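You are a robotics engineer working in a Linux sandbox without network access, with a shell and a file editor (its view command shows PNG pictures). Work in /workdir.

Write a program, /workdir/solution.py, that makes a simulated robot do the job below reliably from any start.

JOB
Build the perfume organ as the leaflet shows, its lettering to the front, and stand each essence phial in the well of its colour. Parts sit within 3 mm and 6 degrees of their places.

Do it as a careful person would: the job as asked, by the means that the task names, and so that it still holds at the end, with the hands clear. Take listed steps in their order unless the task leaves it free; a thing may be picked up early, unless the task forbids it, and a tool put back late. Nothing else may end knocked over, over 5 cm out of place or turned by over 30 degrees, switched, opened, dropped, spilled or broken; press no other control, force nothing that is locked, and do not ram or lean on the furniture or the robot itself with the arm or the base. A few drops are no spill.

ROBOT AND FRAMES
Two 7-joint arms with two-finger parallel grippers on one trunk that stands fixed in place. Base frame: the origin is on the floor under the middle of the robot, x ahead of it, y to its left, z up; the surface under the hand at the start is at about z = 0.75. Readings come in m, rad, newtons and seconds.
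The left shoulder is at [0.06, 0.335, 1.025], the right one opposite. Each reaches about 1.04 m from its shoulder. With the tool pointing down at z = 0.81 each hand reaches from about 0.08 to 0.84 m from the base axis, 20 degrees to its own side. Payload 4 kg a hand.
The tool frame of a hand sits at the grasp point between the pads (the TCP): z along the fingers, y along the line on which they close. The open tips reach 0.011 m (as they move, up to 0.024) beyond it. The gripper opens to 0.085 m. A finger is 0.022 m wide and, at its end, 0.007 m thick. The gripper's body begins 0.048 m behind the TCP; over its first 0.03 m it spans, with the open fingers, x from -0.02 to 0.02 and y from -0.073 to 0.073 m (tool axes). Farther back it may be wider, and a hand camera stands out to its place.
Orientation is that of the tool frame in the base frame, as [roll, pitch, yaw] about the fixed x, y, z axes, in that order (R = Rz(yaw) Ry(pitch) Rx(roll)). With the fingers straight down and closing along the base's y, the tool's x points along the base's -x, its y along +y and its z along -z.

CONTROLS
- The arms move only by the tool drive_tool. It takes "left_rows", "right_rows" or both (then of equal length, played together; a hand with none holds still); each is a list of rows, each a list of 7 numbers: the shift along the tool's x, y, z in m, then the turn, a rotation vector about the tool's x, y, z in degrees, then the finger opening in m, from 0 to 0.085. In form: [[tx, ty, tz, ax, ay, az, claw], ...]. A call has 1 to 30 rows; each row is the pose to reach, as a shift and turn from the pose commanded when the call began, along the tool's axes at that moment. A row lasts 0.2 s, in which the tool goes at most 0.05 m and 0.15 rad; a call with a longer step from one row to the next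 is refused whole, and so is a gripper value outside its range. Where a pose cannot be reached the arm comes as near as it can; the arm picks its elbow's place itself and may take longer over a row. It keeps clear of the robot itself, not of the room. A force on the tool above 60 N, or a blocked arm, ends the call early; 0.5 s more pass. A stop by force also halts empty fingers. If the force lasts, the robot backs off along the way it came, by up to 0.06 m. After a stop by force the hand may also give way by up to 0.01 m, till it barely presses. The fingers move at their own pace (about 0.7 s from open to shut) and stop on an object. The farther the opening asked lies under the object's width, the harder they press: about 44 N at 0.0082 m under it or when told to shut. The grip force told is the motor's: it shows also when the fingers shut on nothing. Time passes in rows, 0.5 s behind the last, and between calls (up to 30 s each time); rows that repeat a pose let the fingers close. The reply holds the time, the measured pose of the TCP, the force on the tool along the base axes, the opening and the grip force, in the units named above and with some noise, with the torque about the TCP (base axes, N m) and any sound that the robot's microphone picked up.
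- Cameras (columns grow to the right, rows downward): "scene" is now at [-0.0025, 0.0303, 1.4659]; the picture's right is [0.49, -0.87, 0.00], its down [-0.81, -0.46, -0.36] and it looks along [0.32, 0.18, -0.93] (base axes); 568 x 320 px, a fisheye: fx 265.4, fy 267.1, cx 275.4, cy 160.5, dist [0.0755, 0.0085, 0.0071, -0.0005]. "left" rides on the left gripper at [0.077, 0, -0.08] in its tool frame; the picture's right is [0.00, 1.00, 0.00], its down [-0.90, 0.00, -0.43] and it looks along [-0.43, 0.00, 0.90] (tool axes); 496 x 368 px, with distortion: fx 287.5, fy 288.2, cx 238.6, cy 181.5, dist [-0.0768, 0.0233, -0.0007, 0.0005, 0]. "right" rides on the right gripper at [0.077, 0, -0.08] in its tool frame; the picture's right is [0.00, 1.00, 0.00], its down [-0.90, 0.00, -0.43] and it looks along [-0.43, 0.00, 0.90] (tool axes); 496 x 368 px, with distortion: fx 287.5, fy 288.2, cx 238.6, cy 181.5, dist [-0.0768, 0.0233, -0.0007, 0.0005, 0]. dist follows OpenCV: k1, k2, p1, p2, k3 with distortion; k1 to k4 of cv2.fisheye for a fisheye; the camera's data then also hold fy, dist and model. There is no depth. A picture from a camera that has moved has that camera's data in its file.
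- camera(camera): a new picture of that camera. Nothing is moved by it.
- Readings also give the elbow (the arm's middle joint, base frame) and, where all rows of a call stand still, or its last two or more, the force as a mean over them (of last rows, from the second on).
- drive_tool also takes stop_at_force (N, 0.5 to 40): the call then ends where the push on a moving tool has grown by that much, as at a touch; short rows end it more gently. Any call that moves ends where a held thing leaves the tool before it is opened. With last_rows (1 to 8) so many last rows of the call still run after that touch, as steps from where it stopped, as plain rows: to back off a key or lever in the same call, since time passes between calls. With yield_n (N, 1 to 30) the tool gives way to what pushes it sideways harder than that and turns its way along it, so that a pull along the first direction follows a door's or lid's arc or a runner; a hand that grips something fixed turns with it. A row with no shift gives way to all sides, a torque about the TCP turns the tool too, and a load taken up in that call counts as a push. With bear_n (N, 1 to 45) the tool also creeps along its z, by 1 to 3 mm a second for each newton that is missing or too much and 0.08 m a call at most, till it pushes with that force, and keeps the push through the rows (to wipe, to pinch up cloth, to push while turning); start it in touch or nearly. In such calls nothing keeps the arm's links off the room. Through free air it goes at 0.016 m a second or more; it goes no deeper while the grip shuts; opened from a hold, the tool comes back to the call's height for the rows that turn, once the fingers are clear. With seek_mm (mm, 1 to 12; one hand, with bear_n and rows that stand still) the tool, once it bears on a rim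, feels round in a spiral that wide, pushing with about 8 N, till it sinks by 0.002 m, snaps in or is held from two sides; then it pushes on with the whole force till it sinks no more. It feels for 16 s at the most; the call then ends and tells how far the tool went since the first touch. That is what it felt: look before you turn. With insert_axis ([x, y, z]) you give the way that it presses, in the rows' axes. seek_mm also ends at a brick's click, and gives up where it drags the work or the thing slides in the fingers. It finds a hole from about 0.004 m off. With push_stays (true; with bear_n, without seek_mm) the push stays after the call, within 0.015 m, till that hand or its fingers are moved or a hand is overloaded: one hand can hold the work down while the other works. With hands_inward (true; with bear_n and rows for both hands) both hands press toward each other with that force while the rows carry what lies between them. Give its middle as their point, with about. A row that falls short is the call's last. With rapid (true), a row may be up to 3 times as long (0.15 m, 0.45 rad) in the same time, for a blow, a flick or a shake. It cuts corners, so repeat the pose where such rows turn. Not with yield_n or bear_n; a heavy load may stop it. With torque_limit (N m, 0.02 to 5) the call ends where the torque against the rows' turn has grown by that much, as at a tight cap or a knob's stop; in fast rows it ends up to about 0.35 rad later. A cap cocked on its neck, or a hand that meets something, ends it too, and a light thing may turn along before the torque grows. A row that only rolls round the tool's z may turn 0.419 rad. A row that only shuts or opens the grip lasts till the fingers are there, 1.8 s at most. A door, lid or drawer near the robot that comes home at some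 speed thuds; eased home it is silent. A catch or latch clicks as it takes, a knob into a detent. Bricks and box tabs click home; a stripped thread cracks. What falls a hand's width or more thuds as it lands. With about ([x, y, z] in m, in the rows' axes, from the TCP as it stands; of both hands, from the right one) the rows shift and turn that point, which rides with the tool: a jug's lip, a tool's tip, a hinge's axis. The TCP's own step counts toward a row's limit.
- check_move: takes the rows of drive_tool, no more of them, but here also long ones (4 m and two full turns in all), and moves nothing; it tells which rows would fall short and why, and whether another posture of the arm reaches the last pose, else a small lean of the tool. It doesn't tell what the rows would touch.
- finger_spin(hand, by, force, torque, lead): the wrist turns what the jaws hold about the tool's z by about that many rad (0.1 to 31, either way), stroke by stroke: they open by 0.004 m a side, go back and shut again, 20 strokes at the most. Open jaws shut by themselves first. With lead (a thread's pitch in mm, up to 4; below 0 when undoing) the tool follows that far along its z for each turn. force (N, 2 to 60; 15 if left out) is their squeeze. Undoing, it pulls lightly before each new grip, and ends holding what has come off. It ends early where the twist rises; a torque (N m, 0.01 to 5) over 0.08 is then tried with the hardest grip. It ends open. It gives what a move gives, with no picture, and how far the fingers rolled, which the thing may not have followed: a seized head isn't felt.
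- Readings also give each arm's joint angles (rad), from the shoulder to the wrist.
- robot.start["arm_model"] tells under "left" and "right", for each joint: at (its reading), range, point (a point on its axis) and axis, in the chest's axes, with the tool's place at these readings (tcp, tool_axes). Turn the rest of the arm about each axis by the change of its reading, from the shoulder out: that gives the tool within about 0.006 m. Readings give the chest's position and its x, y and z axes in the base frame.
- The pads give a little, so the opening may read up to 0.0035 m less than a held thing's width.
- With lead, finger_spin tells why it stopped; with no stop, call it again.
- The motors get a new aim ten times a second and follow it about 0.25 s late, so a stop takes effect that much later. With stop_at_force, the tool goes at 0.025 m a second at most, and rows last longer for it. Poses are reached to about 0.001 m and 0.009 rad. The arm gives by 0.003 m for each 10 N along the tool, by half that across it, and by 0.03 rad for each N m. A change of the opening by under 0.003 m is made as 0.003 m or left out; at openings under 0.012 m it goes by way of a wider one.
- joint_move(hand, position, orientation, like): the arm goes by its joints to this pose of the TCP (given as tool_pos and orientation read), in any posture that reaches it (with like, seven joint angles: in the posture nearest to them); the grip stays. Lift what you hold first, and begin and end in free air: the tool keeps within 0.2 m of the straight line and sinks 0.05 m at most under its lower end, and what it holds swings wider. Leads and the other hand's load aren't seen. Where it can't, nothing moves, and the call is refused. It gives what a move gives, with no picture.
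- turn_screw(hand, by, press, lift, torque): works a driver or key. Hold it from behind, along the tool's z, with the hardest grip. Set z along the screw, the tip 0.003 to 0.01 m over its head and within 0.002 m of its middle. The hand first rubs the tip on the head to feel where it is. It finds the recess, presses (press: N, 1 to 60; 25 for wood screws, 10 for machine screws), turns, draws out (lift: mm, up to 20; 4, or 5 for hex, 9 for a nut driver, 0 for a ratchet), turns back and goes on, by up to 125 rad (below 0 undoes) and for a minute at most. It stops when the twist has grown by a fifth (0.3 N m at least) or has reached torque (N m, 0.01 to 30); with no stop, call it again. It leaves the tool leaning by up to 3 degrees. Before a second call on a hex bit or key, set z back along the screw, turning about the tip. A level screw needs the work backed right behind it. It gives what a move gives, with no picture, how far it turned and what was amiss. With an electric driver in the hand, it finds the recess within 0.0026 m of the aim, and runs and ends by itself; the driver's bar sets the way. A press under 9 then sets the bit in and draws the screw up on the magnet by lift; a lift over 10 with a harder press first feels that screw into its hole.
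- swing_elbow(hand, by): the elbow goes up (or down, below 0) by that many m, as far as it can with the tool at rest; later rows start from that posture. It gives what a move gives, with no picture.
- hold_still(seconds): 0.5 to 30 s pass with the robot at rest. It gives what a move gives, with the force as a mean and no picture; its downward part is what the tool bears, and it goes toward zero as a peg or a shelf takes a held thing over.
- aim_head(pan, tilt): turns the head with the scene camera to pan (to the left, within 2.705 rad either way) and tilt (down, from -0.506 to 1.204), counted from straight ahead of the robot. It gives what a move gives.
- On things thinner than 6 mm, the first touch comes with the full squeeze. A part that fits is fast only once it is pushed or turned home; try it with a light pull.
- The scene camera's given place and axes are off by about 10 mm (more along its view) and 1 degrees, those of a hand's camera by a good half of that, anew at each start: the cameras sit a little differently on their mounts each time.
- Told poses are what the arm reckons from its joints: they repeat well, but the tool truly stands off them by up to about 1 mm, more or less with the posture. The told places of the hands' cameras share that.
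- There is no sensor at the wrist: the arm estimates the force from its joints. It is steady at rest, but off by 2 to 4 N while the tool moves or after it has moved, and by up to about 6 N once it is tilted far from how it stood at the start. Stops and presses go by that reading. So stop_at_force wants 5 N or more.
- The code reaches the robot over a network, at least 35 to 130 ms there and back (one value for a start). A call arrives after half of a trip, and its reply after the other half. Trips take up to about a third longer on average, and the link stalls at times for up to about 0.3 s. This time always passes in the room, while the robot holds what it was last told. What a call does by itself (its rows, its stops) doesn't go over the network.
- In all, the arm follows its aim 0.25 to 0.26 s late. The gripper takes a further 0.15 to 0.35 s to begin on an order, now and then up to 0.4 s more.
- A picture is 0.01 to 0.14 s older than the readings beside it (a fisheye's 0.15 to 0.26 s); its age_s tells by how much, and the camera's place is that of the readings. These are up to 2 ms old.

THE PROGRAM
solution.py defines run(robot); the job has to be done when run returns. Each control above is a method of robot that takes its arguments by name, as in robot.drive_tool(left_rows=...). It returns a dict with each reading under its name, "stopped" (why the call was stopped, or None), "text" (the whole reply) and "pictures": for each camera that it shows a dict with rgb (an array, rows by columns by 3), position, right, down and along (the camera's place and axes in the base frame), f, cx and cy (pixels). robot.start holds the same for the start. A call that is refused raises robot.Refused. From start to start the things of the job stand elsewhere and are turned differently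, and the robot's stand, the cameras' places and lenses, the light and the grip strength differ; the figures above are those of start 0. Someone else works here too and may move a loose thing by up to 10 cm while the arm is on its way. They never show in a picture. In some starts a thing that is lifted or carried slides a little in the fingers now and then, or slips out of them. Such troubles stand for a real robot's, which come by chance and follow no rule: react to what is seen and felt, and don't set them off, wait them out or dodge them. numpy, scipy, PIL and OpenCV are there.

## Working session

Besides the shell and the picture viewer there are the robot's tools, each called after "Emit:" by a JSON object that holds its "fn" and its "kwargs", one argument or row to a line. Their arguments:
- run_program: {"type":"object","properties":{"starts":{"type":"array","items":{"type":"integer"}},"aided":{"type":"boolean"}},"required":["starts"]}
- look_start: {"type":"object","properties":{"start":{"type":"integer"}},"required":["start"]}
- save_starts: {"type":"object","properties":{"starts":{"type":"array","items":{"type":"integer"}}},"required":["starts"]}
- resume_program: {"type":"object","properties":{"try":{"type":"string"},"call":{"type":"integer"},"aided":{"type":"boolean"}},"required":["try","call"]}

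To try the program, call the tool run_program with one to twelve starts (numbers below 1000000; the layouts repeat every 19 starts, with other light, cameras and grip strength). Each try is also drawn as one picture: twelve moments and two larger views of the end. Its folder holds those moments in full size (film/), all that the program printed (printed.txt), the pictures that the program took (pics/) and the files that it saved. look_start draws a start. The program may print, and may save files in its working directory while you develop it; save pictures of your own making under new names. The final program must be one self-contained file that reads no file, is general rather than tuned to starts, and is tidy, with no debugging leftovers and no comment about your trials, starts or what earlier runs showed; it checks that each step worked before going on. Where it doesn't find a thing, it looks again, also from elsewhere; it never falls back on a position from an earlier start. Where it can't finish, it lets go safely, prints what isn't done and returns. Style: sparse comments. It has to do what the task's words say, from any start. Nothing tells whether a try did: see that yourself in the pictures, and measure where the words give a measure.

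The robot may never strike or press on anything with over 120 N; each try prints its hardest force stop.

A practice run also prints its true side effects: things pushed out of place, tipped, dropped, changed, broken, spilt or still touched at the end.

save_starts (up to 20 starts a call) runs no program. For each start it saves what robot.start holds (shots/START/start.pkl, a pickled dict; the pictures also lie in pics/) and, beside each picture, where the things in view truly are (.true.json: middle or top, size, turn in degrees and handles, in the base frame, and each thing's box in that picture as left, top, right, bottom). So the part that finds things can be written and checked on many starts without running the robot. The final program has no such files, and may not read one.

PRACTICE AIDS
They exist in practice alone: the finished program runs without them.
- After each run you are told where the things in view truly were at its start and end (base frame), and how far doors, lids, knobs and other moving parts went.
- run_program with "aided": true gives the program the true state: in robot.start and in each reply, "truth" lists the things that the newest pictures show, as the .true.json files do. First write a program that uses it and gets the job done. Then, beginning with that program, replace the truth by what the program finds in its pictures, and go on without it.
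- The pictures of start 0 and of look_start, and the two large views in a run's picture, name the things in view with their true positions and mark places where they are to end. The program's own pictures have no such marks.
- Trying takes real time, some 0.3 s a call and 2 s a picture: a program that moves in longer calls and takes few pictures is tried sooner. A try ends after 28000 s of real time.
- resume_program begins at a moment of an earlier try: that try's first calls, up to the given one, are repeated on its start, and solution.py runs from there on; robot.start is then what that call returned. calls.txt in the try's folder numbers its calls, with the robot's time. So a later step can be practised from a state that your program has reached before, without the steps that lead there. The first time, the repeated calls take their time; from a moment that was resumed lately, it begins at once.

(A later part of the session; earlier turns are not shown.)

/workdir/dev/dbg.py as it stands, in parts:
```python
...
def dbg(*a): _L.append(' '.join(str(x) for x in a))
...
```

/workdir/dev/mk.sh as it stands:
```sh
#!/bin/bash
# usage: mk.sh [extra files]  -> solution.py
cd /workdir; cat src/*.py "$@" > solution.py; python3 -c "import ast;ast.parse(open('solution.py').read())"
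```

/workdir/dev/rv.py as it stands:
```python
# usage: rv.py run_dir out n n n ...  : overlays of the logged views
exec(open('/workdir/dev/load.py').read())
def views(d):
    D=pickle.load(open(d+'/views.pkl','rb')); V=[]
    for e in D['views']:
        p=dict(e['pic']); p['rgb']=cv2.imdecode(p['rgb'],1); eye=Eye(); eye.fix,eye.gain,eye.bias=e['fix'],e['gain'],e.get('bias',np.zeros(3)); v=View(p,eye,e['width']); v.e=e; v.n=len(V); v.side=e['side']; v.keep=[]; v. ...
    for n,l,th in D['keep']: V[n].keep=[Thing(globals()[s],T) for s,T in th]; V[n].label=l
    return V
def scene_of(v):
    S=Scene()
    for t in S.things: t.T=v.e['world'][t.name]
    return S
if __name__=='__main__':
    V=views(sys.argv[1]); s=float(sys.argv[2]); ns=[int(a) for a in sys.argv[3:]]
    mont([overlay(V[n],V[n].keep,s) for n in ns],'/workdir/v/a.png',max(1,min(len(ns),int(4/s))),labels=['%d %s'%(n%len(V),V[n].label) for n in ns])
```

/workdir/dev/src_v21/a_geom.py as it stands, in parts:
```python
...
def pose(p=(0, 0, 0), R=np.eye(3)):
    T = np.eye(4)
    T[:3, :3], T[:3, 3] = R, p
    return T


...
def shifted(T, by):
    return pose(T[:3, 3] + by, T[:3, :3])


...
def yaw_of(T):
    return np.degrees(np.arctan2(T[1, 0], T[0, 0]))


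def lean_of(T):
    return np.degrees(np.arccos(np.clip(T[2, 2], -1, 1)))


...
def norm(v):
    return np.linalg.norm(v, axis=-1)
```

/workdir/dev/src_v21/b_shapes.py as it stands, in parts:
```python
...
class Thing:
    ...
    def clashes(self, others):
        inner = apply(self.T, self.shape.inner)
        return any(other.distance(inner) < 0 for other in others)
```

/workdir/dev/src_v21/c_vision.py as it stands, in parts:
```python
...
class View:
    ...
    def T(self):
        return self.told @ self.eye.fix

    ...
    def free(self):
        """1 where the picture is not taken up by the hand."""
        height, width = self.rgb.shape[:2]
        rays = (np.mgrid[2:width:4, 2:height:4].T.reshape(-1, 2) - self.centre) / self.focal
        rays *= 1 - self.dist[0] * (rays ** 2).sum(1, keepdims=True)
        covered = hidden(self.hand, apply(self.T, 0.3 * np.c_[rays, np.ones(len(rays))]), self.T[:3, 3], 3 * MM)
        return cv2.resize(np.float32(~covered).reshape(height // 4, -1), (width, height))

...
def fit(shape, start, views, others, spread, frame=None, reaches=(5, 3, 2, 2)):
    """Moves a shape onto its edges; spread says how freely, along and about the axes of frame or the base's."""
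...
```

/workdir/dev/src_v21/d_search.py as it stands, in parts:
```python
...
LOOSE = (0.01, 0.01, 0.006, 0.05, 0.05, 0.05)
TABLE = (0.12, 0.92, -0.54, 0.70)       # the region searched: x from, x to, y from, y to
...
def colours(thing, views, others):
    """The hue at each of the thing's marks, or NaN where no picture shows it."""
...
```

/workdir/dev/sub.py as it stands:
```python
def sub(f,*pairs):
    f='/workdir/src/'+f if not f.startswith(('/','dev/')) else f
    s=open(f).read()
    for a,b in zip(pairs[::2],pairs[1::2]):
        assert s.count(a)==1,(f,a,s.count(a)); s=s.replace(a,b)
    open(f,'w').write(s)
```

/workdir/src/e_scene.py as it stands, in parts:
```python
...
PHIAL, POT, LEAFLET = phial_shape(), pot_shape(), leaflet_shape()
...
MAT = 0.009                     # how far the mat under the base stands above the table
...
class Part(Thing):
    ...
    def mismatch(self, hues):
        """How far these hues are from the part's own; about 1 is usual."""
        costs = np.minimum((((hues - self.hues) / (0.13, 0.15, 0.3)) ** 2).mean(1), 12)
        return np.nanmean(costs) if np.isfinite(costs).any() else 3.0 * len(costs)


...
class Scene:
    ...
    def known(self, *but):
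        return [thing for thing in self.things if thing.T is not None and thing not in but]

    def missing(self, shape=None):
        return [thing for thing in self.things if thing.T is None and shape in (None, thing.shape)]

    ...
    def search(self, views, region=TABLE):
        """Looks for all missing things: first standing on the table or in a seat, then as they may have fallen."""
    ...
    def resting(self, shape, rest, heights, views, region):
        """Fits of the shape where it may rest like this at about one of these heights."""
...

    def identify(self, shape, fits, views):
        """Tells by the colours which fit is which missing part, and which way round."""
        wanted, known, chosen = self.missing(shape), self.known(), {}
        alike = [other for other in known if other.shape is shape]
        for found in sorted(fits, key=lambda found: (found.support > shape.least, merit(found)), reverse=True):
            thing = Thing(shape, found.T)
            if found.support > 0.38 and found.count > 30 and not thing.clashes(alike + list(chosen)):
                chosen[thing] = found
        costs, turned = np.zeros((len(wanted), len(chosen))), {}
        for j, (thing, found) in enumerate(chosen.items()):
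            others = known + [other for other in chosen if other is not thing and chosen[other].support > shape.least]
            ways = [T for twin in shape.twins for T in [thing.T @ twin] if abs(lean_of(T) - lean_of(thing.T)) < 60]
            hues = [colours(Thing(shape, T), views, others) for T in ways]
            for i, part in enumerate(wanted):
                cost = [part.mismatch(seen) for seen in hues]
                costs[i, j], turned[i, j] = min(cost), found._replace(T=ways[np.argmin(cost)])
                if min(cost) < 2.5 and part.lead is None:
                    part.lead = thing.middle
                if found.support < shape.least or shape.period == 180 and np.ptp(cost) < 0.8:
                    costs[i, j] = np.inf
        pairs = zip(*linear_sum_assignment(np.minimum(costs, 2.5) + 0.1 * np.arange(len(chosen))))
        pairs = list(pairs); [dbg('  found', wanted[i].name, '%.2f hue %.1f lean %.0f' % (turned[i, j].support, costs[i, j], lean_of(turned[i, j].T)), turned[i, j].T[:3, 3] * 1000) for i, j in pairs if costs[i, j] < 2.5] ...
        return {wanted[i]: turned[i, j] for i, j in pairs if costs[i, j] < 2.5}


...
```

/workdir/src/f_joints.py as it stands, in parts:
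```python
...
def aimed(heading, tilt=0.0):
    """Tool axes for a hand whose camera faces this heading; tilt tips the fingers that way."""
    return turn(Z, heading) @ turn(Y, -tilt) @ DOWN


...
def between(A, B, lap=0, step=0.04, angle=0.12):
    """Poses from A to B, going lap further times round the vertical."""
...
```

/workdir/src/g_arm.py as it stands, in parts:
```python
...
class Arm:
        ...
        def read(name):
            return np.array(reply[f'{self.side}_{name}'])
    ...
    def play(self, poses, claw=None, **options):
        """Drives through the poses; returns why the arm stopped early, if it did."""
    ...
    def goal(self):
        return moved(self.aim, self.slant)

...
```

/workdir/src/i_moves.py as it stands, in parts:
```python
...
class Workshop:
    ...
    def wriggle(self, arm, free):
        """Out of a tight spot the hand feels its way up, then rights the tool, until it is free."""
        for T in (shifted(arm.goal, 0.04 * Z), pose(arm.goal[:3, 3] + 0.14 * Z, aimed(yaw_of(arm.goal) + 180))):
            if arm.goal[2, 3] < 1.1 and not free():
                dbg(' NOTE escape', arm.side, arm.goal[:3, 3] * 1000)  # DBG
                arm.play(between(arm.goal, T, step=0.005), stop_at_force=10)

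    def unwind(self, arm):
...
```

```bash
cd /workdir && grep "found black" runs/040_start126/log.txt; grep -h "found black" runs/03[89]*/log.txt runs/040*/log.txt | awk '{print $4"/"$6}' | sort | tr '\n' ' '; cat > dev/t_p11.py <<'EOF'
exec(open('/workdir/dev/rv.py').read().split("if __name__")[0])
V=views('/workdir/runs/040_start126')
for v in V[:20]:
    w=[u for u in V[20:] if u.side==v.side][0]; v.eye.fix,v.eye.gain=w.eye.fix,w.eye.gain
S=scene_of(V[20]); vs=V[:20]
for t in S.things:
    if t.shape in (PHIAL,POT): t.T=None
fits=S.resting(PHIAL,PHIAL.rests[0],[S.level-MAT/2],vs,TABLE)
black=[t for t in S.things if t.name=='black phial'][0]
for f in fits:
    h=colours(Thing(PHIAL,f.T),vs,S.known()); print('%.2f %.2f %d'%(f.support,f.weakest,f.count),f.T[:3,3]*1000,'%.0f'%lean_of(f.T),h,'%.1f'%black.mismatch(h))
print(black.hues)
EOF
python3 dev/t_p11.py
```

```text
  found black phial 0.64 hue 0.3 lean 0 [210.6 148.5 749.3]
  found black phial 0.73 hue 0.1 lean 0 [ 273.3 -164.8  760.3]
0.64/0.3 0.73/0.0 0.73/0.1 0.73/0.1 0.74/0.0 0.74/0.0 0.75/0.0 0.75/0.0 0.75/0.0 0.75/0.1 0.76/0.0 0.76/0.0 0.76/0.0 0.77/0.0 0.77/0.0 0.77/0.0 0.77/0.0 0.77/0.0 0.77/0.1 0.78/0.0 0.78/0.0 0.78/0.0 0.79/0.1 0.79/0.4 0.80/0.0 0.81/0.0 0.81/0.0 0.81/0.1 0.81 0.76 1153 [408.76 -48.51 760.03] 0 [[ 0.63 -0.86  4.77]] 12.0
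0.83 0.78 1072 [292.97 -45.77 760.38] 0 [[ 1.03 -0.11  4.59]] 12.0
0.72 0.66 1104 [350.85 -47.19 759.95] 0 [[ 0.02 -0.01  5.07]] 1.9
0.76 0.72 938 [ 407.27 -107.31  760.39] 0 [[-0.86 -0.02  4.67]] 12.0
0.75 0.69 941 [ 344.97 -116.91  760.41] 0 [[0.47 0.17 5.25]] 7.1
0.69 0.68 1092 [210.97 148.49 749.38] 0 [[ 0.08 -0.09  4.56]] 0.3
0.78 0.74 806 [ 405.46 -166.4   760.59] 0 [[ 0.19 -1.2   4.95]] 12.0
0.72 0.64 955 [ 291.26 -104.93  760.33] 0 [[0.02 0.01 5.51]] 4.9
0.71 0.70 809 [ 347.5  -164.87  760.37] 0 [[-0.52 -0.61  4.72]] 12.0
0.79 0.76 589 [ 403.71 -225.71  760.31] 0 [[0.46 0.66 4.71]] 10.4
0.82 0.77 524 [ 287.97 -222.52  760.69] 0 [[-0.21  0.54  4.82]] 6.1
0.70 0.66 715 [ 273.59 -165.14  760.95] 0 [[ 0.07 -0.05  4.35]] 0.1
0.75 0.73 615 [ 345.89 -223.81  760.99] 0 [[ 0.35 -0.25  4.6 ]] 3.2
0.00 0.00 0 [752.5 220.  750. ] 0 [[nan nan nan]] 3.0
0.00 0.00 0 [732.5 337.5 750. ] 0 [[nan nan nan]] 3.0
0.00 0.00 0 [755. 255. 750.] 0 [[nan nan nan]] 3.0
0.24 0.11 216 [ 225.12 -296.87  750.33] 7 [[ 0.04 -0.02  4.01]] 0.5
0.23 0.15 326 [ 264.33 -302.41  749.02] 0 [[ 0.06 -0.06  4.85]] 1.0
[[0.03 0.01 4.36]]
```

```bash
cd /workdir && cat > dev/t_p12.py <<'EOF'
exec(open('/workdir/dev/rv.py').read().split("if __name__")[0])
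for d in sorted(glob.glob('/workdir/runs/039_*')+glob.glob('/workdir/runs/040_*'))[int(sys.argv[1])::2]:
    V=views(d); n=[v.n for v in V if v.e['world']['green tier'] is not None or v.e['world']['red phial'] is not None][0]
    for v in V[:n]:
        w=[u for u in V[n:] if u.side==v.side][0]; v.eye.fix,v.eye.gain=w.eye.fix,w.eye.gain
    S=scene_of(V[n]); vs=V[:n]; pot=S.parts[-1]; true=pot.T; ph={t.name:t.T for t in S.known() if t.shape is PHIAL}
    for t in S.things:
        if t.shape in (PHIAL,POT): t.T=None
    out=[]
    cands=S.resting(POT,POT.rests[0],[S.level-MAT/2],vs,TABLE)+[fit(POT,fit(POT,T,vs,S.known(),LOOSE).T,vs,S.known(),LOOSE) for T in ph.values()]
    for f in sorted(cands,key=lambda f:-f.support)[:4]:
        near=[k[:-6] for k,T in ph.items() if norm((T-f.T)[:2,3])<0.015]
        out.append('%.2f/%.1f %s'%(f.support,pot.mismatch(colours(Thing(POT,f.T),vs,S.known())),'POT' if true is not None and norm((true-f.T)[:2,3])<0.01 else near))
    print(d[-3:],*out,sep=' | ',flush=True)
EOF
(python3 dev/t_p12.py 0 > /tmp/o0 & python3 dev/t_p12.py 1 > /tmp/o1; wait); cat /tmp/o0 /tmp/o1
```

```text
110 | 0.92/0.0 POT | 0.84/7.6 ['orange'] | 0.82/9.6 ['green'] | 0.80/9.5 ['red']
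112 | 0.94/0.6 POT | 0.82/6.3 ['brown'] | 0.82/7.5 ['orange'] | 0.81/10.2 ['blue']
114 | 0.85/0.7 POT | 0.82/9.4 ['red'] | 0.81/7.6 ['orange'] | 0.81/7.8 ['brown']
116 | 0.79/11.6 ['blue'] | 0.76/12.0 ['purple'] | 0.75/9.4 ['red'] | 0.73/5.6 ['brown']
118 | 0.89/0.2 POT | 0.85/9.4 ['red'] | 0.81/9.5 ['blue'] | 0.77/7.9 ['orange']
120 | 0.86/0.5 POT | 0.85/9.5 ['red'] | 0.83/7.1 ['brown'] | 0.82/12.0 ['blue']
122 | 0.86/0.9 POT | 0.83/3.0 ['orange'] | 0.83/6.5 ['black'] | 0.82/10.8 ['teal']
124 | 0.87/0.5 POT | 0.83/7.1 ['black'] | 0.82/10.3 ['blue'] | 0.81/9.2 ['green']
126 | 0.95/0.7 ['black'] | 0.95/0.7 ['black'] | 0.80/1.7 ['orange'] | 0.78/6.4 ['red']
128 | 0.86/0.5 POT | 0.82/9.6 ['red'] | 0.79/8.0 ['orange'] | 0.79/6.2 ['black']
111 | 0.86/0.6 POT | 0.86/9.1 ['red'] | 0.82/7.4 ['orange'] | 0.79/4.7 ['grey']
113 | 0.81/9.3 ['red'] | 0.80/0.5 POT | 0.80/12.0 ['blue'] | 0.78/6.1 ['brown']
115 | 0.88/5.6 ['brown'] | 0.87/0.5 POT | 0.83/9.5 ['red'] | 0.82/6.0 ['black']
117 | 0.90/0.6 POT | 0.85/9.8 ['red'] | 0.85/7.3 ['orange'] | 0.85/9.8 ['black']
119 | 0.82/7.3 ['orange'] | 0.81/8.7 ['red'] | 0.81/12.0 ['blue'] | 0.80/0.4 POT
121 | 0.91/0.3 POT | 0.84/7.1 ['orange'] | 0.84/6.4 ['brown'] | 0.84/9.4 ['red']
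123 | 0.87/0.3 POT | 0.83/9.7 ['red'] | 0.82/7.2 ['orange'] | 0.81/12.0 ['teal']
125 | 0.89/0.7 POT | 0.88/11.5 ['blue'] | 0.84/9.4 ['red'] | 0.80/7.8 ['brown']
127 | 0.90/0.5 POT | 0.82/7.5 ['orange'] | 0.81/6.6 ['red'] | 0.81/12.0 ['blue']
```

```bash
cd /workdir && grep -h "found strip pot" runs/0[234]*/log.txt | awk '{print $6"/"$8}' | sort -n | uniq -c | awk '{printf "%s×%s ", $2,$1}'; echo; grep "pot" runs/039_start116/log.txt | head -4 | cut -c1-140
```

```text
0.0/0×4 0.1/0×4 0.1/62×2 0.2/0×3 0.3/0×6 0.3/8×1 0.4/0×9 0.5/0×15 0.6/0×8 0.7/0×7 0.8/0×3 0.9/0×2 0.9/90×2 1.0/0×2 1.1/0×3 1.2/0×3 1.2/90×2 1.3/0×3 1.4/0×1 1.4/6×1 1.6/0×2 2.3/90×1 2.4/0×1 
  found strip pot 0.67 hue 1.2 lean 0 [550.3 -59.8 759.8]
    nb strip pot 89 0.93 61
  confirm strip pot [139, 140, 141, 142, 143, 144] 0.93 0.91 105 hue 1.8 [ 0.1 -0.1 -1.3  0.2 -0.1 -0. ]
strip pot right 3.4 call 483
```

```bash
cd /workdir && cat > /tmp/e2.py <<'EOF'
exec(open('/workdir/dev/sub.py').read())
sub('e_scene.py',
'''            if found.support > 0.38 and found.count > 30 and not thing.clashes(alike + list(chosen)):
                chosen[thing] = found
''','''            if found.support > 0.38 and found.count > 30 and not thing.clashes(alike + list(chosen)):
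                if not (shape is PHIAL and self.potlike(found, views)):
                    chosen[thing] = found
''',
'''    def identify(self, shape, fits, views):''','''    def potlike(self, found, views):
        """With its strips for a cap, the pot can pass for a dark phial."""
        known = self.known()
        return any(rival.support > found.support + 0.05 and pot.mismatch(colours(Thing(POT, rival.T), views, known)) < 2.5
                   for pot in self.missing(POT) for rival in [fit(POT, found.T, views, known, LOOSE)])

    def identify(self, shape, fits, views):''')
sub('i_moves.py',
'''        for T in (shifted(arm.goal, 0.04 * Z), pose(arm.goal[:3, 3] + 0.14 * Z, aimed(yaw_of(arm.goal) + 180))):
            if arm.goal[2, 3] < 1.1 and not free():
                dbg(' NOTE escape', arm.side, arm.goal[:3, 3] * 1000)  # DBG
                arm.play(between(arm.goal, T, step=0.005), stop_at_force=10)
''','''        upright = aimed(yaw_of(arm.goal) + 180)
        for up, R in ((0.04, arm.goal[:3, :3]), (0.1, upright), (0, upright)):
            if arm.goal[2, 3] > 1.1 or free():
                return
            dbg(' NOTE escape', arm.side, arm.goal[:3, 3] * 1000)  # DBG
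            arm.play(between(arm.goal, pose(arm.goal[:3, 3] + up * Z, R), step=0.005), stop_at_force=10)
''')
EOF
python3 /tmp/e2.py; cat > dev/t_p13.py <<'EOF'
exec(open('/workdir/dev/rv.py').read().split("if __name__")[0])
for d in sorted(glob.glob('/workdir/runs/039_start11[2-6]')+glob.glob('/workdir/runs/040_*'))[int(sys.argv[1])::2]:
    V=views(d); n=[v.n for v in V if v.e['world']['green tier'] is not None or v.e['world']['red phial'] is not None][0]
    for v in V[:n]:
        w=[u for u in V[n:] if u.side==v.side][0]; v.eye.fix,v.eye.gain=w.eye.fix,w.eye.gain
    S=scene_of(V[n]); vs=V[:n]; old={t.name:t.T for t in S.things}
    for t in S.things:
        if t.shape in (PHIAL,POT): t.T=None
    t0=time.time(); S.search(vs)
    print(d[-3:],'%.0fs'%(time.time()-t0),[(t.name,None if t.T is None else t.T[:3,3]) for t in S.things if (t.T is None)!=(old[t.name] is None) or t.T is not None and norm((t.T-old[t.name])[:3,3])>0.004],[t.name for t in S.missing()],flush=True)
EOF
(python3 dev/t_p13.py 0 > /tmp/o0 & python3 dev/t_p13.py 1 > /tmp/o1; wait); cat /tmp/o0 /tmp/o1
```

```text
112 13s [] []
114 13s [] []
116 12s [] []
122 14s [] []
124 14s [] []
126 13s [('black phial', array([ 0.27, -0.17,  0.76])), ('strip pot', array([0.21, 0.15, 0.75]))] []
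128 13s [] []
113 12s [] []
115 12s [] []
121 13s [] []
123 12s [] []
125 13s [] []
127 12s [] []
```

```bash
cd /workdir && dev/mk.sh dev/dbg.py && cp -r src dev/src_v22
```

```text
(no output)
```

Emit:
{"fn": "run_program", "kwargs": {
  "starts": [129,130,131,132,133,134,135,136,137,138,139,140]
}}

```text
start 129: the program ran to its end; ended at 971 s after 524 calls; force stops 0; side effects: none; picture: runs/042_start129/film.png
truly, at the start (base frame, m): organ base middle [0.538, 0.05, 0.77], turned -90.0 degrees; stepped cheek middle [0.626, -0.268, 0.845], turned 180.0 degrees; stepped cheek middle [0.678, -0.268, 0.845], turned 180.0 degrees; green tier middle [0.529, 0.34, 0.767], turned -90.0 degrees; brown essence phial middle [0.511, -0.322, 0.788], turned -69.0 degrees; black essence phial middle [0.453, -0.263, 0.788], turned -134.0 degrees; teal essence phial middle [0.569, -0.204, 0.788], turned -43.0 degrees; grey essence phial middle [0.511, -0.145, 0.788], turned -108.0 degrees; pink tier middle [0.605, 0.34, 0.767], turned -90.0 degrees; red essence phial middle [0.453, -0.145, 0.788], turned -160.0 degrees; purple essence phial middle [0.569, -0.322, 0.788], turned -17.0 degrees; pink essence phial middle [0.511, -0.204, 0.788], turned -95.0 degrees; blue essence phial middle [0.453, -0.322, 0.788], turned -121.0 degrees; cream tier middle [0.453, 0.34, 0.767], turned -90.0 degrees; yellow essence phial middle [0.569, -0.263, 0.788], turned -30.0 degrees; green essence phial middle [0.504, -0.277, 0.788], turned 171.0 degrees
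truly, at the end (base frame, m): organ base middle [0.538, 0.05, 0.77], turned -90.0 degrees; stepped cheek middle [0.559, 0.162, 0.859], turned -90.0 degrees; stepped cheek middle [0.56, -0.062, 0.859], turned -90.0 degrees; green tier middle [0.502, 0.05, 0.801], turned -90.0 degrees; brown essence phial middle [0.502, 0.126, 0.826], turned -99.0 degrees; black essence phial middle [0.502, 0.075, 0.826], turned 17.0 degrees; teal essence phial middle [0.503, 0.025, 0.826], turned 104.0 degrees; grey essence phial middle [0.502, -0.024, 0.826], turned 42.0 degrees; pink tier middle [0.55, 0.05, 0.833], turned -90.0 degrees; red essence phial middle [0.55, 0.125, 0.858], turned 61.0 degrees; purple essence phial middle [0.55, 0.075, 0.858], turned -47.0 degrees; pink essence phial middle [0.551, 0.025, 0.858], turned -123.0 degrees; blue essence phial middle [0.551, -0.025, 0.858], turned 29.0 degrees; cream tier middle [0.598, 0.05, 0.865], turned -90.0 degrees; yellow essence phial middle [0.599, 0.124, 0.89], turned -90.0 degrees; green essence phial middle [0.598, 0.076, 0.89], turned -131.0 degrees
the pink tier is not where it was
The perfume organ is built and filled.
calls 524 sim 970.8 pics 162 real 1168

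start 130: the program ran to its end; ended at 928 s after 510 calls; force stops 0; side effects: none; picture: runs/042_start130/film.png
truly, at the start (base frame, m): organ base middle [0.388, 0.05, 0.77], turned -90.0 degrees; stepped cheek middle [0.476, -0.268, 0.845], turned -180.0 degrees; stepped cheek middle [0.528, -0.268, 0.845], turned -180.0 degrees; green tier middle [0.379, 0.34, 0.767], turned -90.0 degrees; brown essence phial middle [0.361, -0.322, 0.788], turned -69.0 degrees; black essence phial middle [0.303, -0.263, 0.788], turned -134.0 degrees; teal essence phial middle [0.419, -0.204, 0.788], turned -43.0 degrees; grey essence phial middle [0.361, -0.145, 0.788], turned -108.0 degrees; pink tier middle [0.455, 0.34, 0.767], turned -90.0 degrees; red essence phial middle [0.303, -0.145, 0.788], turned -160.0 degrees; purple essence phial middle [0.419, -0.322, 0.788], turned -17.0 degrees; pink essence phial middle [0.361, -0.217, 0.788], turned 102.0 degrees; blue essence phial middle [0.303, -0.322, 0.788], turned -121.0 degrees; cream tier middle [0.303, 0.34, 0.767], turned -90.0 degrees; yellow essence phial middle [0.419, -0.263, 0.788], turned -30.0 degrees; green essence phial middle [0.361, -0.263, 0.788], turned -82.0 degrees
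truly, at the end (base frame, m): organ base middle [0.388, 0.05, 0.77], turned -90.0 degrees; stepped cheek middle [0.409, 0.162, 0.859], turned -90.0 degrees; stepped cheek middle [0.409, -0.062, 0.859], turned -90.0 degrees; green tier middle [0.352, 0.05, 0.801], turned -90.0 degrees; brown essence phial middle [0.352, 0.125, 0.826], turned 82.0 degrees; black essence phial middle [0.352, 0.075, 0.826], turned 16.0 degrees; teal essence phial middle [0.351, 0.025, 0.826], turned 90.0 degrees; grey essence phial middle [0.352, -0.025, 0.826], turned 122.0 degrees; pink tier middle [0.4, 0.05, 0.833], turned -90.0 degrees; red essence phial middle [0.4, 0.125, 0.858], turned 73.0 degrees; purple essence phial middle [0.399, 0.075, 0.858], turned 133.0 degrees; pink essence phial middle [0.4, 0.025, 0.858], turned -109.0 degrees; blue essence phial middle [0.4, -0.025, 0.858], turned 149.0 degrees; cream tier middle [0.448, 0.05, 0.865], turned -90.0 degrees; yellow essence phial middle [0.449, 0.125, 0.89], turned 119.0 degrees; green essence phial middle [0.448, 0.075, 0.89], turned 36.0 degrees
the cream tier is not where it was
The perfume organ is built and filled.
calls 510 sim 928.2 pics 162 real 1135

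start 131: the program ran to its end; ended at 909 s after 489 calls; force stops 0; side effects: none; picture: runs/042_start131/film.png
truly, at the start (base frame, m): organ base middle [0.387, 0.091, 0.77], turned -89.0 degrees; stepped cheek middle [0.461, -0.227, 0.845], turned -180.0 degrees; stepped cheek middle [0.513, -0.227, 0.845], turned -180.0 degrees; green tier middle [0.364, 0.381, 0.767], turned -90.0 degrees; brown essence phial middle [0.346, -0.281, 0.788], turned -69.0 degrees; black essence phial middle [0.288, -0.222, 0.788], turned -134.0 degrees; teal essence phial middle [0.404, -0.163, 0.788], turned -43.0 degrees; grey essence phial middle [0.346, -0.104, 0.788], turned -108.0 degrees; pink tier middle [0.44, 0.381, 0.767], turned -90.0 degrees; red essence phial middle [0.288, -0.104, 0.788], turned -160.0 degrees; purple essence phial middle [0.416, -0.275, 0.788], turned 137.0 degrees; pink essence phial middle [0.346, -0.163, 0.788], turned -95.0 degrees; blue essence phial middle [0.288, -0.281, 0.788], turned -121.0 degrees; cream tier middle [0.288, 0.381, 0.767], turned -90.0 degrees; yellow essence phial middle [0.404, -0.222, 0.788], turned -30.0 degrees; green essence phial middle [0.352, -0.212, 0.788], turned 34.0 degrees
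truly, at the end (base frame, m): organ base middle [0.387, 0.091, 0.77], turned -89.0 degrees; stepped cheek middle [0.407, 0.203, 0.859], turned -89.0 degrees; stepped cheek middle [0.409, -0.021, 0.859], turned -90.0 degrees; green tier middle [0.351, 0.091, 0.801], turned -89.0 degrees; brown essence phial middle [0.35, 0.166, 0.826], turned 82.0 degrees; black essence phial middle [0.35, 0.116, 0.826], turned 17.0 degrees; teal essence phial middle [0.35, 0.066, 0.826], turned 107.0 degrees; grey essence phial middle [0.351, 0.016, 0.826], turned 123.0 degrees; pink tier middle [0.398, 0.091, 0.833], turned -89.0 degrees; red essence phial middle [0.398, 0.167, 0.858], turned 73.0 degrees; purple essence phial middle [0.398, 0.116, 0.858], turned -73.0 degrees; pink essence phial middle [0.399, 0.066, 0.858], turned 117.0 degrees; blue essence phial middle [0.399, 0.016, 0.858], turned -89.0 degrees; cream tier middle [0.446, 0.092, 0.865], turned -90.0 degrees; yellow essence phial middle [0.446, 0.167, 0.89], turned 57.0 degrees; green essence phial middle [0.447, 0.118, 0.89], turned 147.0 degrees
The perfume organ is built and filled.
calls 489 sim 908.6 pics 154 real 1114

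start 132: the program ran to its end; ended at 909 s after 499 calls; force stops 0; side effects: none; picture: runs/042_start132/film.png
truly, at the start (base frame, m): organ base middle [0.355, 0.049, 0.77], turned -89.0 degrees; stepped cheek middle [0.447, -0.268, 0.845], turned -179.0 degrees; stepped cheek middle [0.499, -0.267, 0.845], turned -179.0 degrees; green tier middle [0.343, 0.339, 0.767], turned -89.0 degrees; brown essence phial middle [0.333, -0.323, 0.788], turned -68.0 degrees; black essence phial middle [0.274, -0.265, 0.788], turned -133.0 degrees; teal essence phial middle [0.389, -0.204, 0.788], turned -42.0 degrees; grey essence phial middle [0.316, -0.144, 0.788], turned -166.0 degrees; pink tier middle [0.419, 0.34, 0.767], turned -89.0 degrees; red essence phial middle [0.273, -0.147, 0.788], turned -159.0 degrees; purple essence phial middle [0.382, -0.331, 0.788], turned 33.0 degrees; pink essence phial middle [0.331, -0.205, 0.788], turned -94.0 degrees; blue essence phial middle [0.275, -0.324, 0.788], turned -120.0 degrees; cream tier middle [0.267, 0.338, 0.767], turned -89.0 degrees; yellow essence phial middle [0.39, -0.263, 0.788], turned -29.0 degrees; green essence phial middle [0.332, -0.264, 0.788], turned -81.0 degrees
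truly, at the end (base frame, m): organ base middle [0.355, 0.049, 0.77], turned -89.0 degrees; stepped cheek middle [0.375, 0.162, 0.859], turned -89.0 degrees; stepped cheek middle [0.378, -0.062, 0.859], turned -89.0 degrees; green tier middle [0.32, 0.048, 0.801], turned -89.0 degrees; brown essence phial middle [0.319, 0.123, 0.826], turned 83.0 degrees; black essence phial middle [0.32, 0.072, 0.826], turned -101.0 degrees; teal essence phial middle [0.319, 0.024, 0.826], turned 91.0 degrees; grey essence phial middle [0.321, -0.026, 0.826], turned 67.0 degrees; pink tier middle [0.367, 0.049, 0.833], turned -89.0 degrees; red essence phial middle [0.366, 0.123, 0.858], turned 45.0 degrees; purple essence phial middle [0.366, 0.074, 0.858], turned -176.0 degrees; pink essence phial middle [0.367, 0.024, 0.858], turned 57.0 degrees; blue essence phial middle [0.369, -0.026, 0.858], turned 121.0 degrees; cream tier middle [0.416, 0.05, 0.865], turned -89.0 degrees; yellow essence phial middle [0.415, 0.124, 0.89], turned 121.0 degrees; green essence phial middle [0.415, 0.074, 0.89], turned 72.0 degrees
The perfume organ is built and filled.
calls 499 sim 909.2 pics 155 real 1099

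start 133: the program ran to its end; ended at 888 s after 490 calls; force stops 0; side effects: none; picture: runs/042_start133/film.png
truly, at the start (base frame, m): organ base middle [0.388, 0.1, 0.77], turned -90.0 degrees; stepped cheek middle [0.476, -0.218, 0.845], turned -180.0 degrees; stepped cheek middle [0.528, -0.218, 0.845], turned -180.0 degrees; green tier middle [0.379, 0.39, 0.767], turned -90.0 degrees; brown essence phial middle [0.361, -0.272, 0.788], turned -69.0 degrees; black essence phial middle [0.303, -0.213, 0.788], turned -134.0 degrees; teal essence phial middle [0.419, -0.154, 0.788], turned -43.0 degrees; grey essence phial middle [0.361, -0.095, 0.788], turned -108.0 degrees; pink tier middle [0.455, 0.39, 0.767], turned -90.0 degrees; red essence phial middle [0.303, -0.095, 0.788], turned -160.0 degrees; purple essence phial middle [0.419, -0.272, 0.788], turned -17.0 degrees; pink essence phial middle [0.361, -0.154, 0.788], turned -95.0 degrees; blue essence phial middle [0.313, -0.26, 0.788], turned 116.0 degrees; cream tier middle [0.239, 0.363, 0.764], turned -91.0 degrees; yellow essence phial middle [0.419, -0.213, 0.788], turned -30.0 degrees; green essence phial middle [0.361, -0.213, 0.788], turned -82.0 degrees
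truly, at the end (base frame, m): organ base middle [0.388, 0.1, 0.77], turned -90.0 degrees; stepped cheek middle [0.409, 0.212, 0.859], turned -90.0 degrees; stepped cheek middle [0.409, -0.012, 0.859], turned -90.0 degrees; green tier middle [0.352, 0.1, 0.801], turned -90.0 degrees; brown essence phial middle [0.352, 0.175, 0.826], turned 82.0 degrees; black essence phial middle [0.352, 0.125, 0.826], turned 15.0 degrees; teal essence phial middle [0.351, 0.075, 0.826], turned 82.0 degrees; grey essence phial middle [0.351, 0.025, 0.826], turned 104.0 degrees; pink tier middle [0.4, 0.1, 0.833], turned -90.0 degrees; red essence phial middle [0.4, 0.175, 0.858], turned 72.0 degrees; purple essence phial middle [0.4, 0.125, 0.858], turned 131.0 degrees; pink essence phial middle [0.399, 0.075, 0.858], turned 53.0 degrees; blue essence phial middle [0.399, 0.025, 0.858], turned -31.0 degrees; cream tier middle [0.448, 0.1, 0.865], turned -90.0 degrees; yellow essence phial middle [0.447, 0.175, 0.89], turned 58.0 degrees; green essence phial middle [0.448, 0.124, 0.89], turned 66.0 degrees
The perfume organ is built and filled.
calls 490 sim 888.3 pics 154 real 1124

start 134: the program ran to its end; ended at 877 s after 503 calls; force stops 0; side effects: none; picture: runs/042_start134/film.png
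truly, at the start (base frame, m): organ base middle [0.469, -0.009, 0.77], turned 83.0 degrees; stepped cheek middle [0.506, -0.324, 0.845], turned 180.0 degrees; stepped cheek middle [0.558, -0.324, 0.845], turned 180.0 degrees; green tier middle [0.41, 0.284, 0.767], turned -90.0 degrees; brown essence phial middle [0.391, -0.378, 0.788], turned -69.0 degrees; black essence phial middle [0.333, -0.319, 0.788], turned -134.0 degrees; teal essence phial middle [0.449, -0.26, 0.788], turned -43.0 degrees; grey essence phial middle [0.4, -0.208, 0.788], turned 139.0 degrees; pink tier middle [0.486, 0.284, 0.767], turned -90.0 degrees; red essence phial middle [0.333, -0.201, 0.788], turned -160.0 degrees; purple essence phial middle [0.449, -0.378, 0.788], turned -17.0 degrees; pink essence phial middle [0.391, -0.26, 0.788], turned -95.0 degrees; blue essence phial middle [0.333, -0.378, 0.788], turned -121.0 degrees; cream tier middle [0.334, 0.284, 0.767], turned -90.0 degrees; yellow essence phial middle [0.452, -0.306, 0.788], turned 68.0 degrees; green essence phial middle [0.391, -0.319, 0.788], turned -82.0 degrees
truly, at the end (base frame, m): organ base middle [0.469, -0.009, 0.77], turned 83.0 degrees; stepped cheek middle [0.435, -0.118, 0.859], turned 84.0 degrees; stepped cheek middle [0.46, 0.105, 0.859], turned 84.0 degrees; green tier middle [0.505, -0.013, 0.801], turned 83.0 degrees; brown essence phial middle [0.496, -0.087, 0.826], turned -109.0 degrees; black essence phial middle [0.503, -0.037, 0.826], turned -170.0 degrees; teal essence phial middle [0.507, 0.012, 0.826], turned -75.0 degrees; grey essence phial middle [0.513, 0.062, 0.826], turned 95.0 degrees; pink tier middle [0.457, -0.007, 0.833], turned 83.0 degrees; red essence phial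 middle [0.449, -0.082, 0.858], turned 158.0 degrees; purple essence phial middle [0.455, -0.032, 0.858], turned -53.0 degrees; pink essence phial middle [0.46, 0.018, 0.858], turned -135.0 degrees; blue essence phial middle [0.466, 0.067, 0.858], turned -157.0 degrees; cream tier middle [0.41, -0.002, 0.865], turned 83.0 degrees; name crest middle [0.377, 0.002, 0.956], turned 83.0 degrees; strip holder middle [0.555, -0.019, 0.805], turned 78.0 degrees
the grey phial slipped out of the fingers
The perfume organ is built and filled.
calls 503 sim 876.7 pics 164 real 1129

start 135: the program ran to its end; ended at 2518 s after 1234 calls; force stops 0; side effects: none; picture: runs/042_start135/film.png
truly, at the start (base frame, m): organ base middle [0.388, 0.052, 0.77], turned -89.0 degrees; stepped cheek middle [0.482, -0.264, 0.845], turned -179.0 degrees; stepped cheek middle [0.534, -0.263, 0.845], turned -179.0 degrees; green tier middle [0.373, 0.342, 0.767], turned -89.0 degrees; brown essence phial middle [0.371, -0.33, 0.788], turned 118.0 degrees; black essence phial middle [0.309, -0.262, 0.788], turned -133.0 degrees; teal essence phial middle [0.424, -0.201, 0.788], turned -42.0 degrees; grey essence phial middle [0.374, -0.141, 0.788], turned -133.0 degrees; pink tier middle [0.449, 0.344, 0.767], turned -89.0 degrees; red essence phial middle [0.307, -0.144, 0.788], turned -159.0 degrees; purple essence phial middle [0.427, -0.319, 0.788], turned -16.0 degrees; pink essence phial middle [0.366, -0.202, 0.788], turned -94.0 degrees; blue essence phial middle [0.311, -0.321, 0.788], turned -120.0 degrees; cream tier middle [0.237, 0.344, 0.765], turned 84.0 degrees; yellow essence phial middle [0.425, -0.26, 0.788], turned -29.0 degrees;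 green essence phial middle [0.367, -0.261, 0.788], turned -81.0 degrees
truly, at the end (base frame, m): organ base middle [0.388, 0.052, 0.77], turned -89.0 degrees; stepped cheek middle [0.411, -0.059, 0.859], turned -89.0 degrees; stepped cheek middle [0.406, 0.165, 0.859], turned -89.0 degrees; green tier middle [0.352, 0.051, 0.801], turned -89.0 degrees; brown essence phial middle [0.351, 0.126, 0.826], turned -91.0 degrees; black essence phial middle [0.352, 0.075, 0.826], turned 17.0 degrees; teal essence phial middle [0.354, 0.026, 0.826], turned 80.0 degrees; grey essence phial middle [0.353, -0.024, 0.826], turned 136.0 degrees; pink tier middle [0.399, 0.052, 0.833], turned -89.0 degrees; red essence phial middle [0.397, 0.128, 0.858], turned 15.0 degrees; purple essence phial middle [0.398, 0.076, 0.858], turned -44.0 degrees; pink essence phial middle [0.399, 0.027, 0.858], turned 147.0 degrees; blue essence phial middle [0.399, -0.024, 0.858], turned 166.0 degrees; cream tier middle [0.447, 0.053, 0.865], turned -89.0 degrees; yellow essence phial middle [0.446, 0.128, 0.89], turned 121.0 degrees; green essence phial middle [0.447, 0.077, 0.89], turned 76.0 degrees
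the base is not where it was
the base is not where it was
the cream tier needs a look from all sides
the cream tier is not where it was
the pink tier is not where it was
the cream tier is not where it was
the base is not where it was
the pink tier is not where it was
the pink tier is not where it was
the pink tier is not where it was
the base is not where it was
the base is not where it was
The perfume organ is built and filled.
calls 1234 sim 2518.0 pics 404 real 2382

start 136: the program ran to its end; ended at 893 s after 489 calls; force stops 0; side effects: none; picture: runs/042_start136/film.png
truly, at the start (base frame, m): organ base middle [0.574, 0.036, 0.77], turned -2.0 degrees; stepped cheek middle [0.619, -0.277, 0.845], turned 180.0 degrees; stepped cheek middle [0.671, -0.277, 0.845], turned 180.0 degrees; green tier middle [0.524, 0.331, 0.767], turned -90.0 degrees; brown essence phial middle [0.504, -0.331, 0.788], turned -69.0 degrees; black essence phial middle [0.446, -0.272, 0.788], turned -134.0 degrees; teal essence phial middle [0.563, -0.213, 0.788], turned -43.0 degrees; grey essence phial middle [0.505, -0.154, 0.788], turned -108.0 degrees; pink tier middle [0.6, 0.331, 0.767], turned -90.0 degrees; red essence phial middle [0.447, -0.154, 0.788], turned -160.0 degrees; purple essence phial middle [0.562, -0.331, 0.788], turned -17.0 degrees; pink essence phial middle [0.505, -0.213, 0.788], turned -95.0 degrees; blue essence phial middle [0.446, -0.331, 0.788], turned -121.0 degrees; cream tier middle [0.448, 0.331, 0.767], turned -90.0 degrees; yellow essence phial middle [0.578, -0.288, 0.788], turned -81.0 degrees; green essence phial middle [0.504, -0.272, 0.788], turned -82.0 degrees
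truly, at the end (base frame, m): organ base middle [0.574, 0.036, 0.77], turned -2.0 degrees; stepped cheek middle [0.687, 0.052, 0.859], turned -2.0 degrees; stepped cheek middle [0.463, 0.061, 0.859], turned -2.0 degrees; green tier middle [0.573, -0.001, 0.801], turned -2.0 degrees; brown essence phial middle [0.499, 0.003, 0.826], turned 168.0 degrees; black essence phial middle [0.548, 0.0, 0.826], turned 104.0 degrees; teal essence phial middle [0.597, -0.001, 0.826], turned -10.0 degrees; grey essence phial middle [0.649, -0.003, 0.826], turned -76.0 degrees; pink tier middle [0.575, 0.047, 0.833], turned -2.0 degrees; red essence phial middle [0.501, 0.049, 0.858], turned 141.0 degrees; purple essence phial middle [0.551, 0.049, 0.858], turned 40.0 degrees; pink essence phial middle [0.601, 0.046, 0.858], turned -39.0 degrees; blue essence phial middle [0.65, 0.044, 0.858], turned -103.0 degrees; cream tier middle [0.577, 0.095, 0.865], turned -3.0 degrees; yellow essence phial middle [0.502, 0.099, 0.89], turned 130.0 degrees; green essence phial middle [0.552, 0.096, 0.89], turned 156.0 degrees
The perfume organ is built and filled.
calls 489 sim 892.7 pics 157 real 1153

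start 137: the program ran to its end; ended at 1029 s after 558 calls; force stops 0; side effects: none; picture: runs/042_start137/film.png
truly, at the start (base frame, m): organ base middle [0.371, 0.049, 0.77], turned -88.0 degrees; stepped cheek middle [0.47, -0.265, 0.845], turned -178.0 degrees; stepped cheek middle [0.522, -0.263, 0.845], turned -178.0 degrees; green tier middle [0.351, 0.339, 0.767], turned -88.0 degrees; brown essence phial middle [0.357, -0.323, 0.788], turned -67.0 degrees; black essence phial middle [0.297, -0.266, 0.788], turned -132.0 degrees; teal essence phial middle [0.411, -0.203, 0.788], turned -41.0 degrees; grey essence phial middle [0.351, -0.146, 0.788], turned -106.0 degrees; pink tier middle [0.427, 0.342, 0.767], turned -88.0 degrees; red essence phial middle [0.293, -0.149, 0.788], turned -158.0 degrees; purple essence phial middle [0.415, -0.321, 0.788], turned -15.0 degrees; pink essence phial middle [0.353, -0.205, 0.788], turned -93.0 degrees; blue essence phial middle [0.299, -0.325, 0.788], turned -119.0 degrees; cream tier middle [0.275, 0.336, 0.767], turned -88.0 degrees; yellow essence phial middle [0.427, -0.25, 0.788], turned 33.0 degrees; green essence phial middle [0.355, -0.264, 0.788], turned -80.0 degrees
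truly, at the end (base frame, m): organ base middle [0.371, 0.05, 0.77], turned -88.0 degrees; stepped cheek middle [0.387, 0.162, 0.859], turned -88.0 degrees; stepped cheek middle [0.396, -0.061, 0.859], turned -88.0 degrees; green tier middle [0.335, 0.048, 0.801], turned -88.0 degrees; brown essence phial middle [0.332, 0.124, 0.826], turned 86.0 degrees; black essence phial middle [0.334, 0.074, 0.826], turned 17.0 degrees; teal essence phial middle [0.336, 0.023, 0.826], turned 114.0 degrees; grey essence phial middle [0.338, -0.027, 0.826], turned 133.0 degrees; pink tier middle [0.383, 0.051, 0.833], turned -88.0 degrees; red essence phial middle [0.38, 0.126, 0.858], turned 76.0 degrees; purple essence phial middle [0.382, 0.076, 0.858], turned 137.0 degrees; pink essence phial middle [0.384, 0.026, 0.858], turned 59.0 degrees; blue essence phial middle [0.386, -0.024, 0.858], turned 155.0 degrees; cream tier middle [0.431, 0.053, 0.865], turned -88.0 degrees; yellow essence phial middle [0.427, 0.127, 0.89], turned 122.0 degrees; green essence phial middle [0.43, 0.077, 0.89], turned 77.0 degrees
the fingers meet something at the crest
The perfume organ is built and filled.
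calls 558 sim 1028.8 pics 170 real 1267

start 138: the program ran to its end; ended at 1546 s after 731 calls; force stops 0; side effects: none; picture: runs/042_start138/film.png
truly, at the start (base frame, m): organ base middle [0.488, 0.1, 0.77], turned -90.0 degrees; stepped cheek middle [0.576, -0.218, 0.845], turned -180.0 degrees; stepped cheek middle [0.628, -0.218, 0.845], turned -180.0 degrees; green tier middle [0.479, 0.39, 0.767], turned -90.0 degrees; brown essence phial middle [0.461, -0.272, 0.788], turned -69.0 degrees; black essence phial middle [0.393, -0.203, 0.788], turned -111.0 degrees; teal essence phial middle [0.519, -0.154, 0.788], turned -43.0 degrees; grey essence phial middle [0.461, -0.095, 0.788], turned -108.0 degrees; pink tier middle [0.555, 0.39, 0.767], turned -90.0 degrees; red essence phial middle [0.403, -0.095, 0.788], turned -160.0 degrees; purple essence phial middle [0.519, -0.272, 0.788], turned -17.0 degrees; pink essence phial middle [0.461, -0.154, 0.788], turned -95.0 degrees; blue essence phial middle [0.403, -0.272, 0.788], turned -121.0 degrees; cream tier middle [0.403, 0.39, 0.767], turned -90.0 degrees; yellow essence phial middle [0.519, -0.213, 0.788], turned -30.0 degrees; green essence phial middle [0.461, -0.213, 0.788], turned -82.0 degrees
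truly, at the end (base frame, m): organ base middle [0.488, 0.1, 0.77], turned -90.0 degrees; stepped cheek middle [0.51, 0.212, 0.859], turned -90.0 degrees; stepped cheek middle [0.51, -0.012, 0.859], turned -90.0 degrees; green tier middle [0.453, 0.1, 0.801], turned -90.0 degrees; brown essence phial middle [0.454, 0.175, 0.826], turned -99.0 degrees; black essence phial middle [0.452, 0.125, 0.826], turned 75.0 degrees; teal essence phial middle [0.454, 0.074, 0.826], turned 86.0 degrees; grey essence phial middle [0.452, 0.025, 0.826], turned 13.0 degrees; pink tier middle [0.502, 0.1, 0.833], turned -90.0 degrees; red essence phial middle [0.502, 0.174, 0.858], turned 50.0 degrees; purple essence phial middle [0.501, 0.125, 0.858], turned -46.0 degrees; pink essence phial middle [0.501, 0.075, 0.858], turned -155.0 degrees; blue essence phial middle [0.502, 0.025, 0.858], turned 19.0 degrees; cream tier middle [0.549, 0.1, 0.865], turned -90.0 degrees; yellow essence phial middle [0.549, 0.175, 0.89], turned 62.0 degrees; green essence phial middle [0.549, 0.125, 0.89], turned 10.0 degrees
the left cheek slipped out of the fingers
the pink tier slipped out of the fingers
the white phial needs a look from all sides
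the black phial is not where it was
the black phial is not where it was
no way for the black phial
The perfume organ is built and filled.
calls 730 sim 1546.4 pics 230 real 1686

start 139: the program ran to its end; ended at 797 s after 461 calls; force stops 0; side effects: none; picture: runs/042_start139/film.png
truly, at the start (base frame, m): organ base middle [0.467, 0.02, 0.77], turned -176.0 degrees; stepped cheek middle [0.576, -0.318, 0.845], turned -180.0 degrees; stepped cheek middle [0.628, -0.318, 0.845], turned -180.0 degrees; green tier middle [0.48, 0.325, 0.767], turned -95.0 degrees; brown essence phial middle [0.461, -0.372, 0.788], turned -69.0 degrees; black essence phial middle [0.392, -0.297, 0.788], turned -2.0 degrees; teal essence phial middle [0.519, -0.254, 0.788], turned -43.0 degrees; grey essence phial middle [0.461, -0.195, 0.788], turned -108.0 degrees; pink tier middle [0.555, 0.29, 0.767], turned -90.0 degrees; red essence phial middle [0.403, -0.195, 0.788], turned -160.0 degrees; purple essence phial middle [0.519, -0.372, 0.788], turned -17.0 degrees; pink essence phial middle [0.461, -0.254, 0.788], turned -95.0 degrees; blue essence phial middle [0.406, -0.39, 0.788], turned 65.0 degrees; cream tier middle [0.403, 0.29, 0.767], turned -90.0 degrees; yellow essence phial middle [0.519, -0.313, 0.788], turned -30.0 degrees; green essence phial middle [0.461, -0.313, 0.788], turned -82.0 degrees
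truly, at the end (base frame, m): organ base middle [0.467, 0.02, 0.77], turned -176.0 degrees; stepped cheek middle [0.357, -0.009, 0.859], turned -176.0 degrees; stepped cheek middle [0.58, 0.007, 0.859], turned -176.0 degrees; green tier middle [0.464, 0.056, 0.801], turned -176.0 degrees; brown essence phial middle [0.539, 0.061, 0.826], turned -5.0 degrees; black essence phial middle [0.489, 0.058, 0.826], turned 62.0 degrees; teal essence phial middle [0.44, 0.054, 0.826], turned 20.0 degrees; grey essence phial middle [0.39, 0.051, 0.826], turned -51.0 degrees; pink tier middle [0.468, 0.008, 0.833], turned -176.0 degrees; red essence phial middle [0.542, 0.014, 0.858], turned -118.0 degrees; purple essence phial middle [0.492, 0.01, 0.858], turned 47.0 degrees; pink essence phial middle [0.442, 0.006, 0.858], turned -31.0 degrees; blue essence phial middle [0.393, 0.003, 0.858], turned 129.0 degrees; cream tier middle [0.471, -0.04, 0.865], turned -176.0 degrees; yellow essence phial middle [0.546, -0.034, 0.89], turned 34.0 degrees; green essence phial middle [0.495, -0.037, 0.89], turned -14.0 degrees
The perfume organ is built and filled.
calls 461 sim 796.6 pics 155 real 1085

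start 140: the program ran to its end; ended at 1141 s after 578 calls; force stops 0; side effects: none; picture: runs/042_start140/film.png
truly, at the start (base frame, m): organ base middle [0.488, 0.1, 0.77], turned -90.0 degrees; stepped cheek middle [0.576, -0.218, 0.845], turned 180.0 degrees; stepped cheek middle [0.628, -0.218, 0.845], turned 180.0 degrees; green tier middle [0.479, 0.39, 0.767], turned -90.0 degrees; brown essence phial middle [0.456, -0.288, 0.788], turned 96.0 degrees; black essence phial middle [0.403, -0.213, 0.788], turned -134.0 degrees; teal essence phial middle [0.519, -0.154, 0.788], turned -43.0 degrees; grey essence phial middle [0.461, -0.095, 0.788], turned -108.0 degrees; pink tier middle [0.555, 0.39, 0.767], turned -90.0 degrees; red essence phial middle [0.403, -0.095, 0.788], turned -160.0 degrees; purple essence phial middle [0.519, -0.272, 0.788], turned -17.0 degrees; pink essence phial middle [0.458, -0.17, 0.788], turned 177.0 degrees; blue essence phial middle [0.403, -0.272, 0.788], turned -121.0 degrees; cream tier middle [0.37, 0.399, 0.767], turned -99.0 degrees; yellow essence phial middle [0.519, -0.213, 0.788], turned -30.0 degrees; green essence phial middle [0.461, -0.213, 0.788], turned -82.0 degrees
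truly, at the end (base frame, m): organ base middle [0.489, 0.1, 0.77], turned -90.0 degrees; stepped cheek middle [0.511, -0.012, 0.859], turned -90.0 degrees; stepped cheek middle [0.511, 0.213, 0.859], turned -90.0 degrees; green tier middle [0.454, 0.1, 0.801], turned -90.0 degrees; brown essence phial middle [0.455, 0.176, 0.826], turned 66.0 degrees; black essence phial middle [0.454, 0.125, 0.826], turned 18.0 degrees; teal essence phial middle [0.454, 0.076, 0.826], turned 105.0 degrees; grey essence phial middle [0.455, 0.026, 0.826], turned 53.0 degrees; pink tier middle [0.503, 0.101, 0.833], turned -90.0 degrees; red essence phial middle [0.502, 0.175, 0.858], turned 62.0 degrees; purple essence phial middle [0.503, 0.127, 0.858], turned -48.0 degrees; pink essence phial middle [0.502, 0.075, 0.858], turned 147.0 degrees; blue essence phial middle [0.502, 0.026, 0.858], turned 37.0 degrees; cream tier middle [0.55, 0.1, 0.865], turned -90.0 degrees; yellow essence phial middle [0.55, 0.175, 0.89], turned 59.0 degrees; green essence phial middle [0.55, 0.126, 0.89], turned 163.0 degrees
the black phial does not go in
the black phial is not where it was
The perfume organ is built and filled.
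calls 578 sim 1141.0 pics 180 real 1282
```

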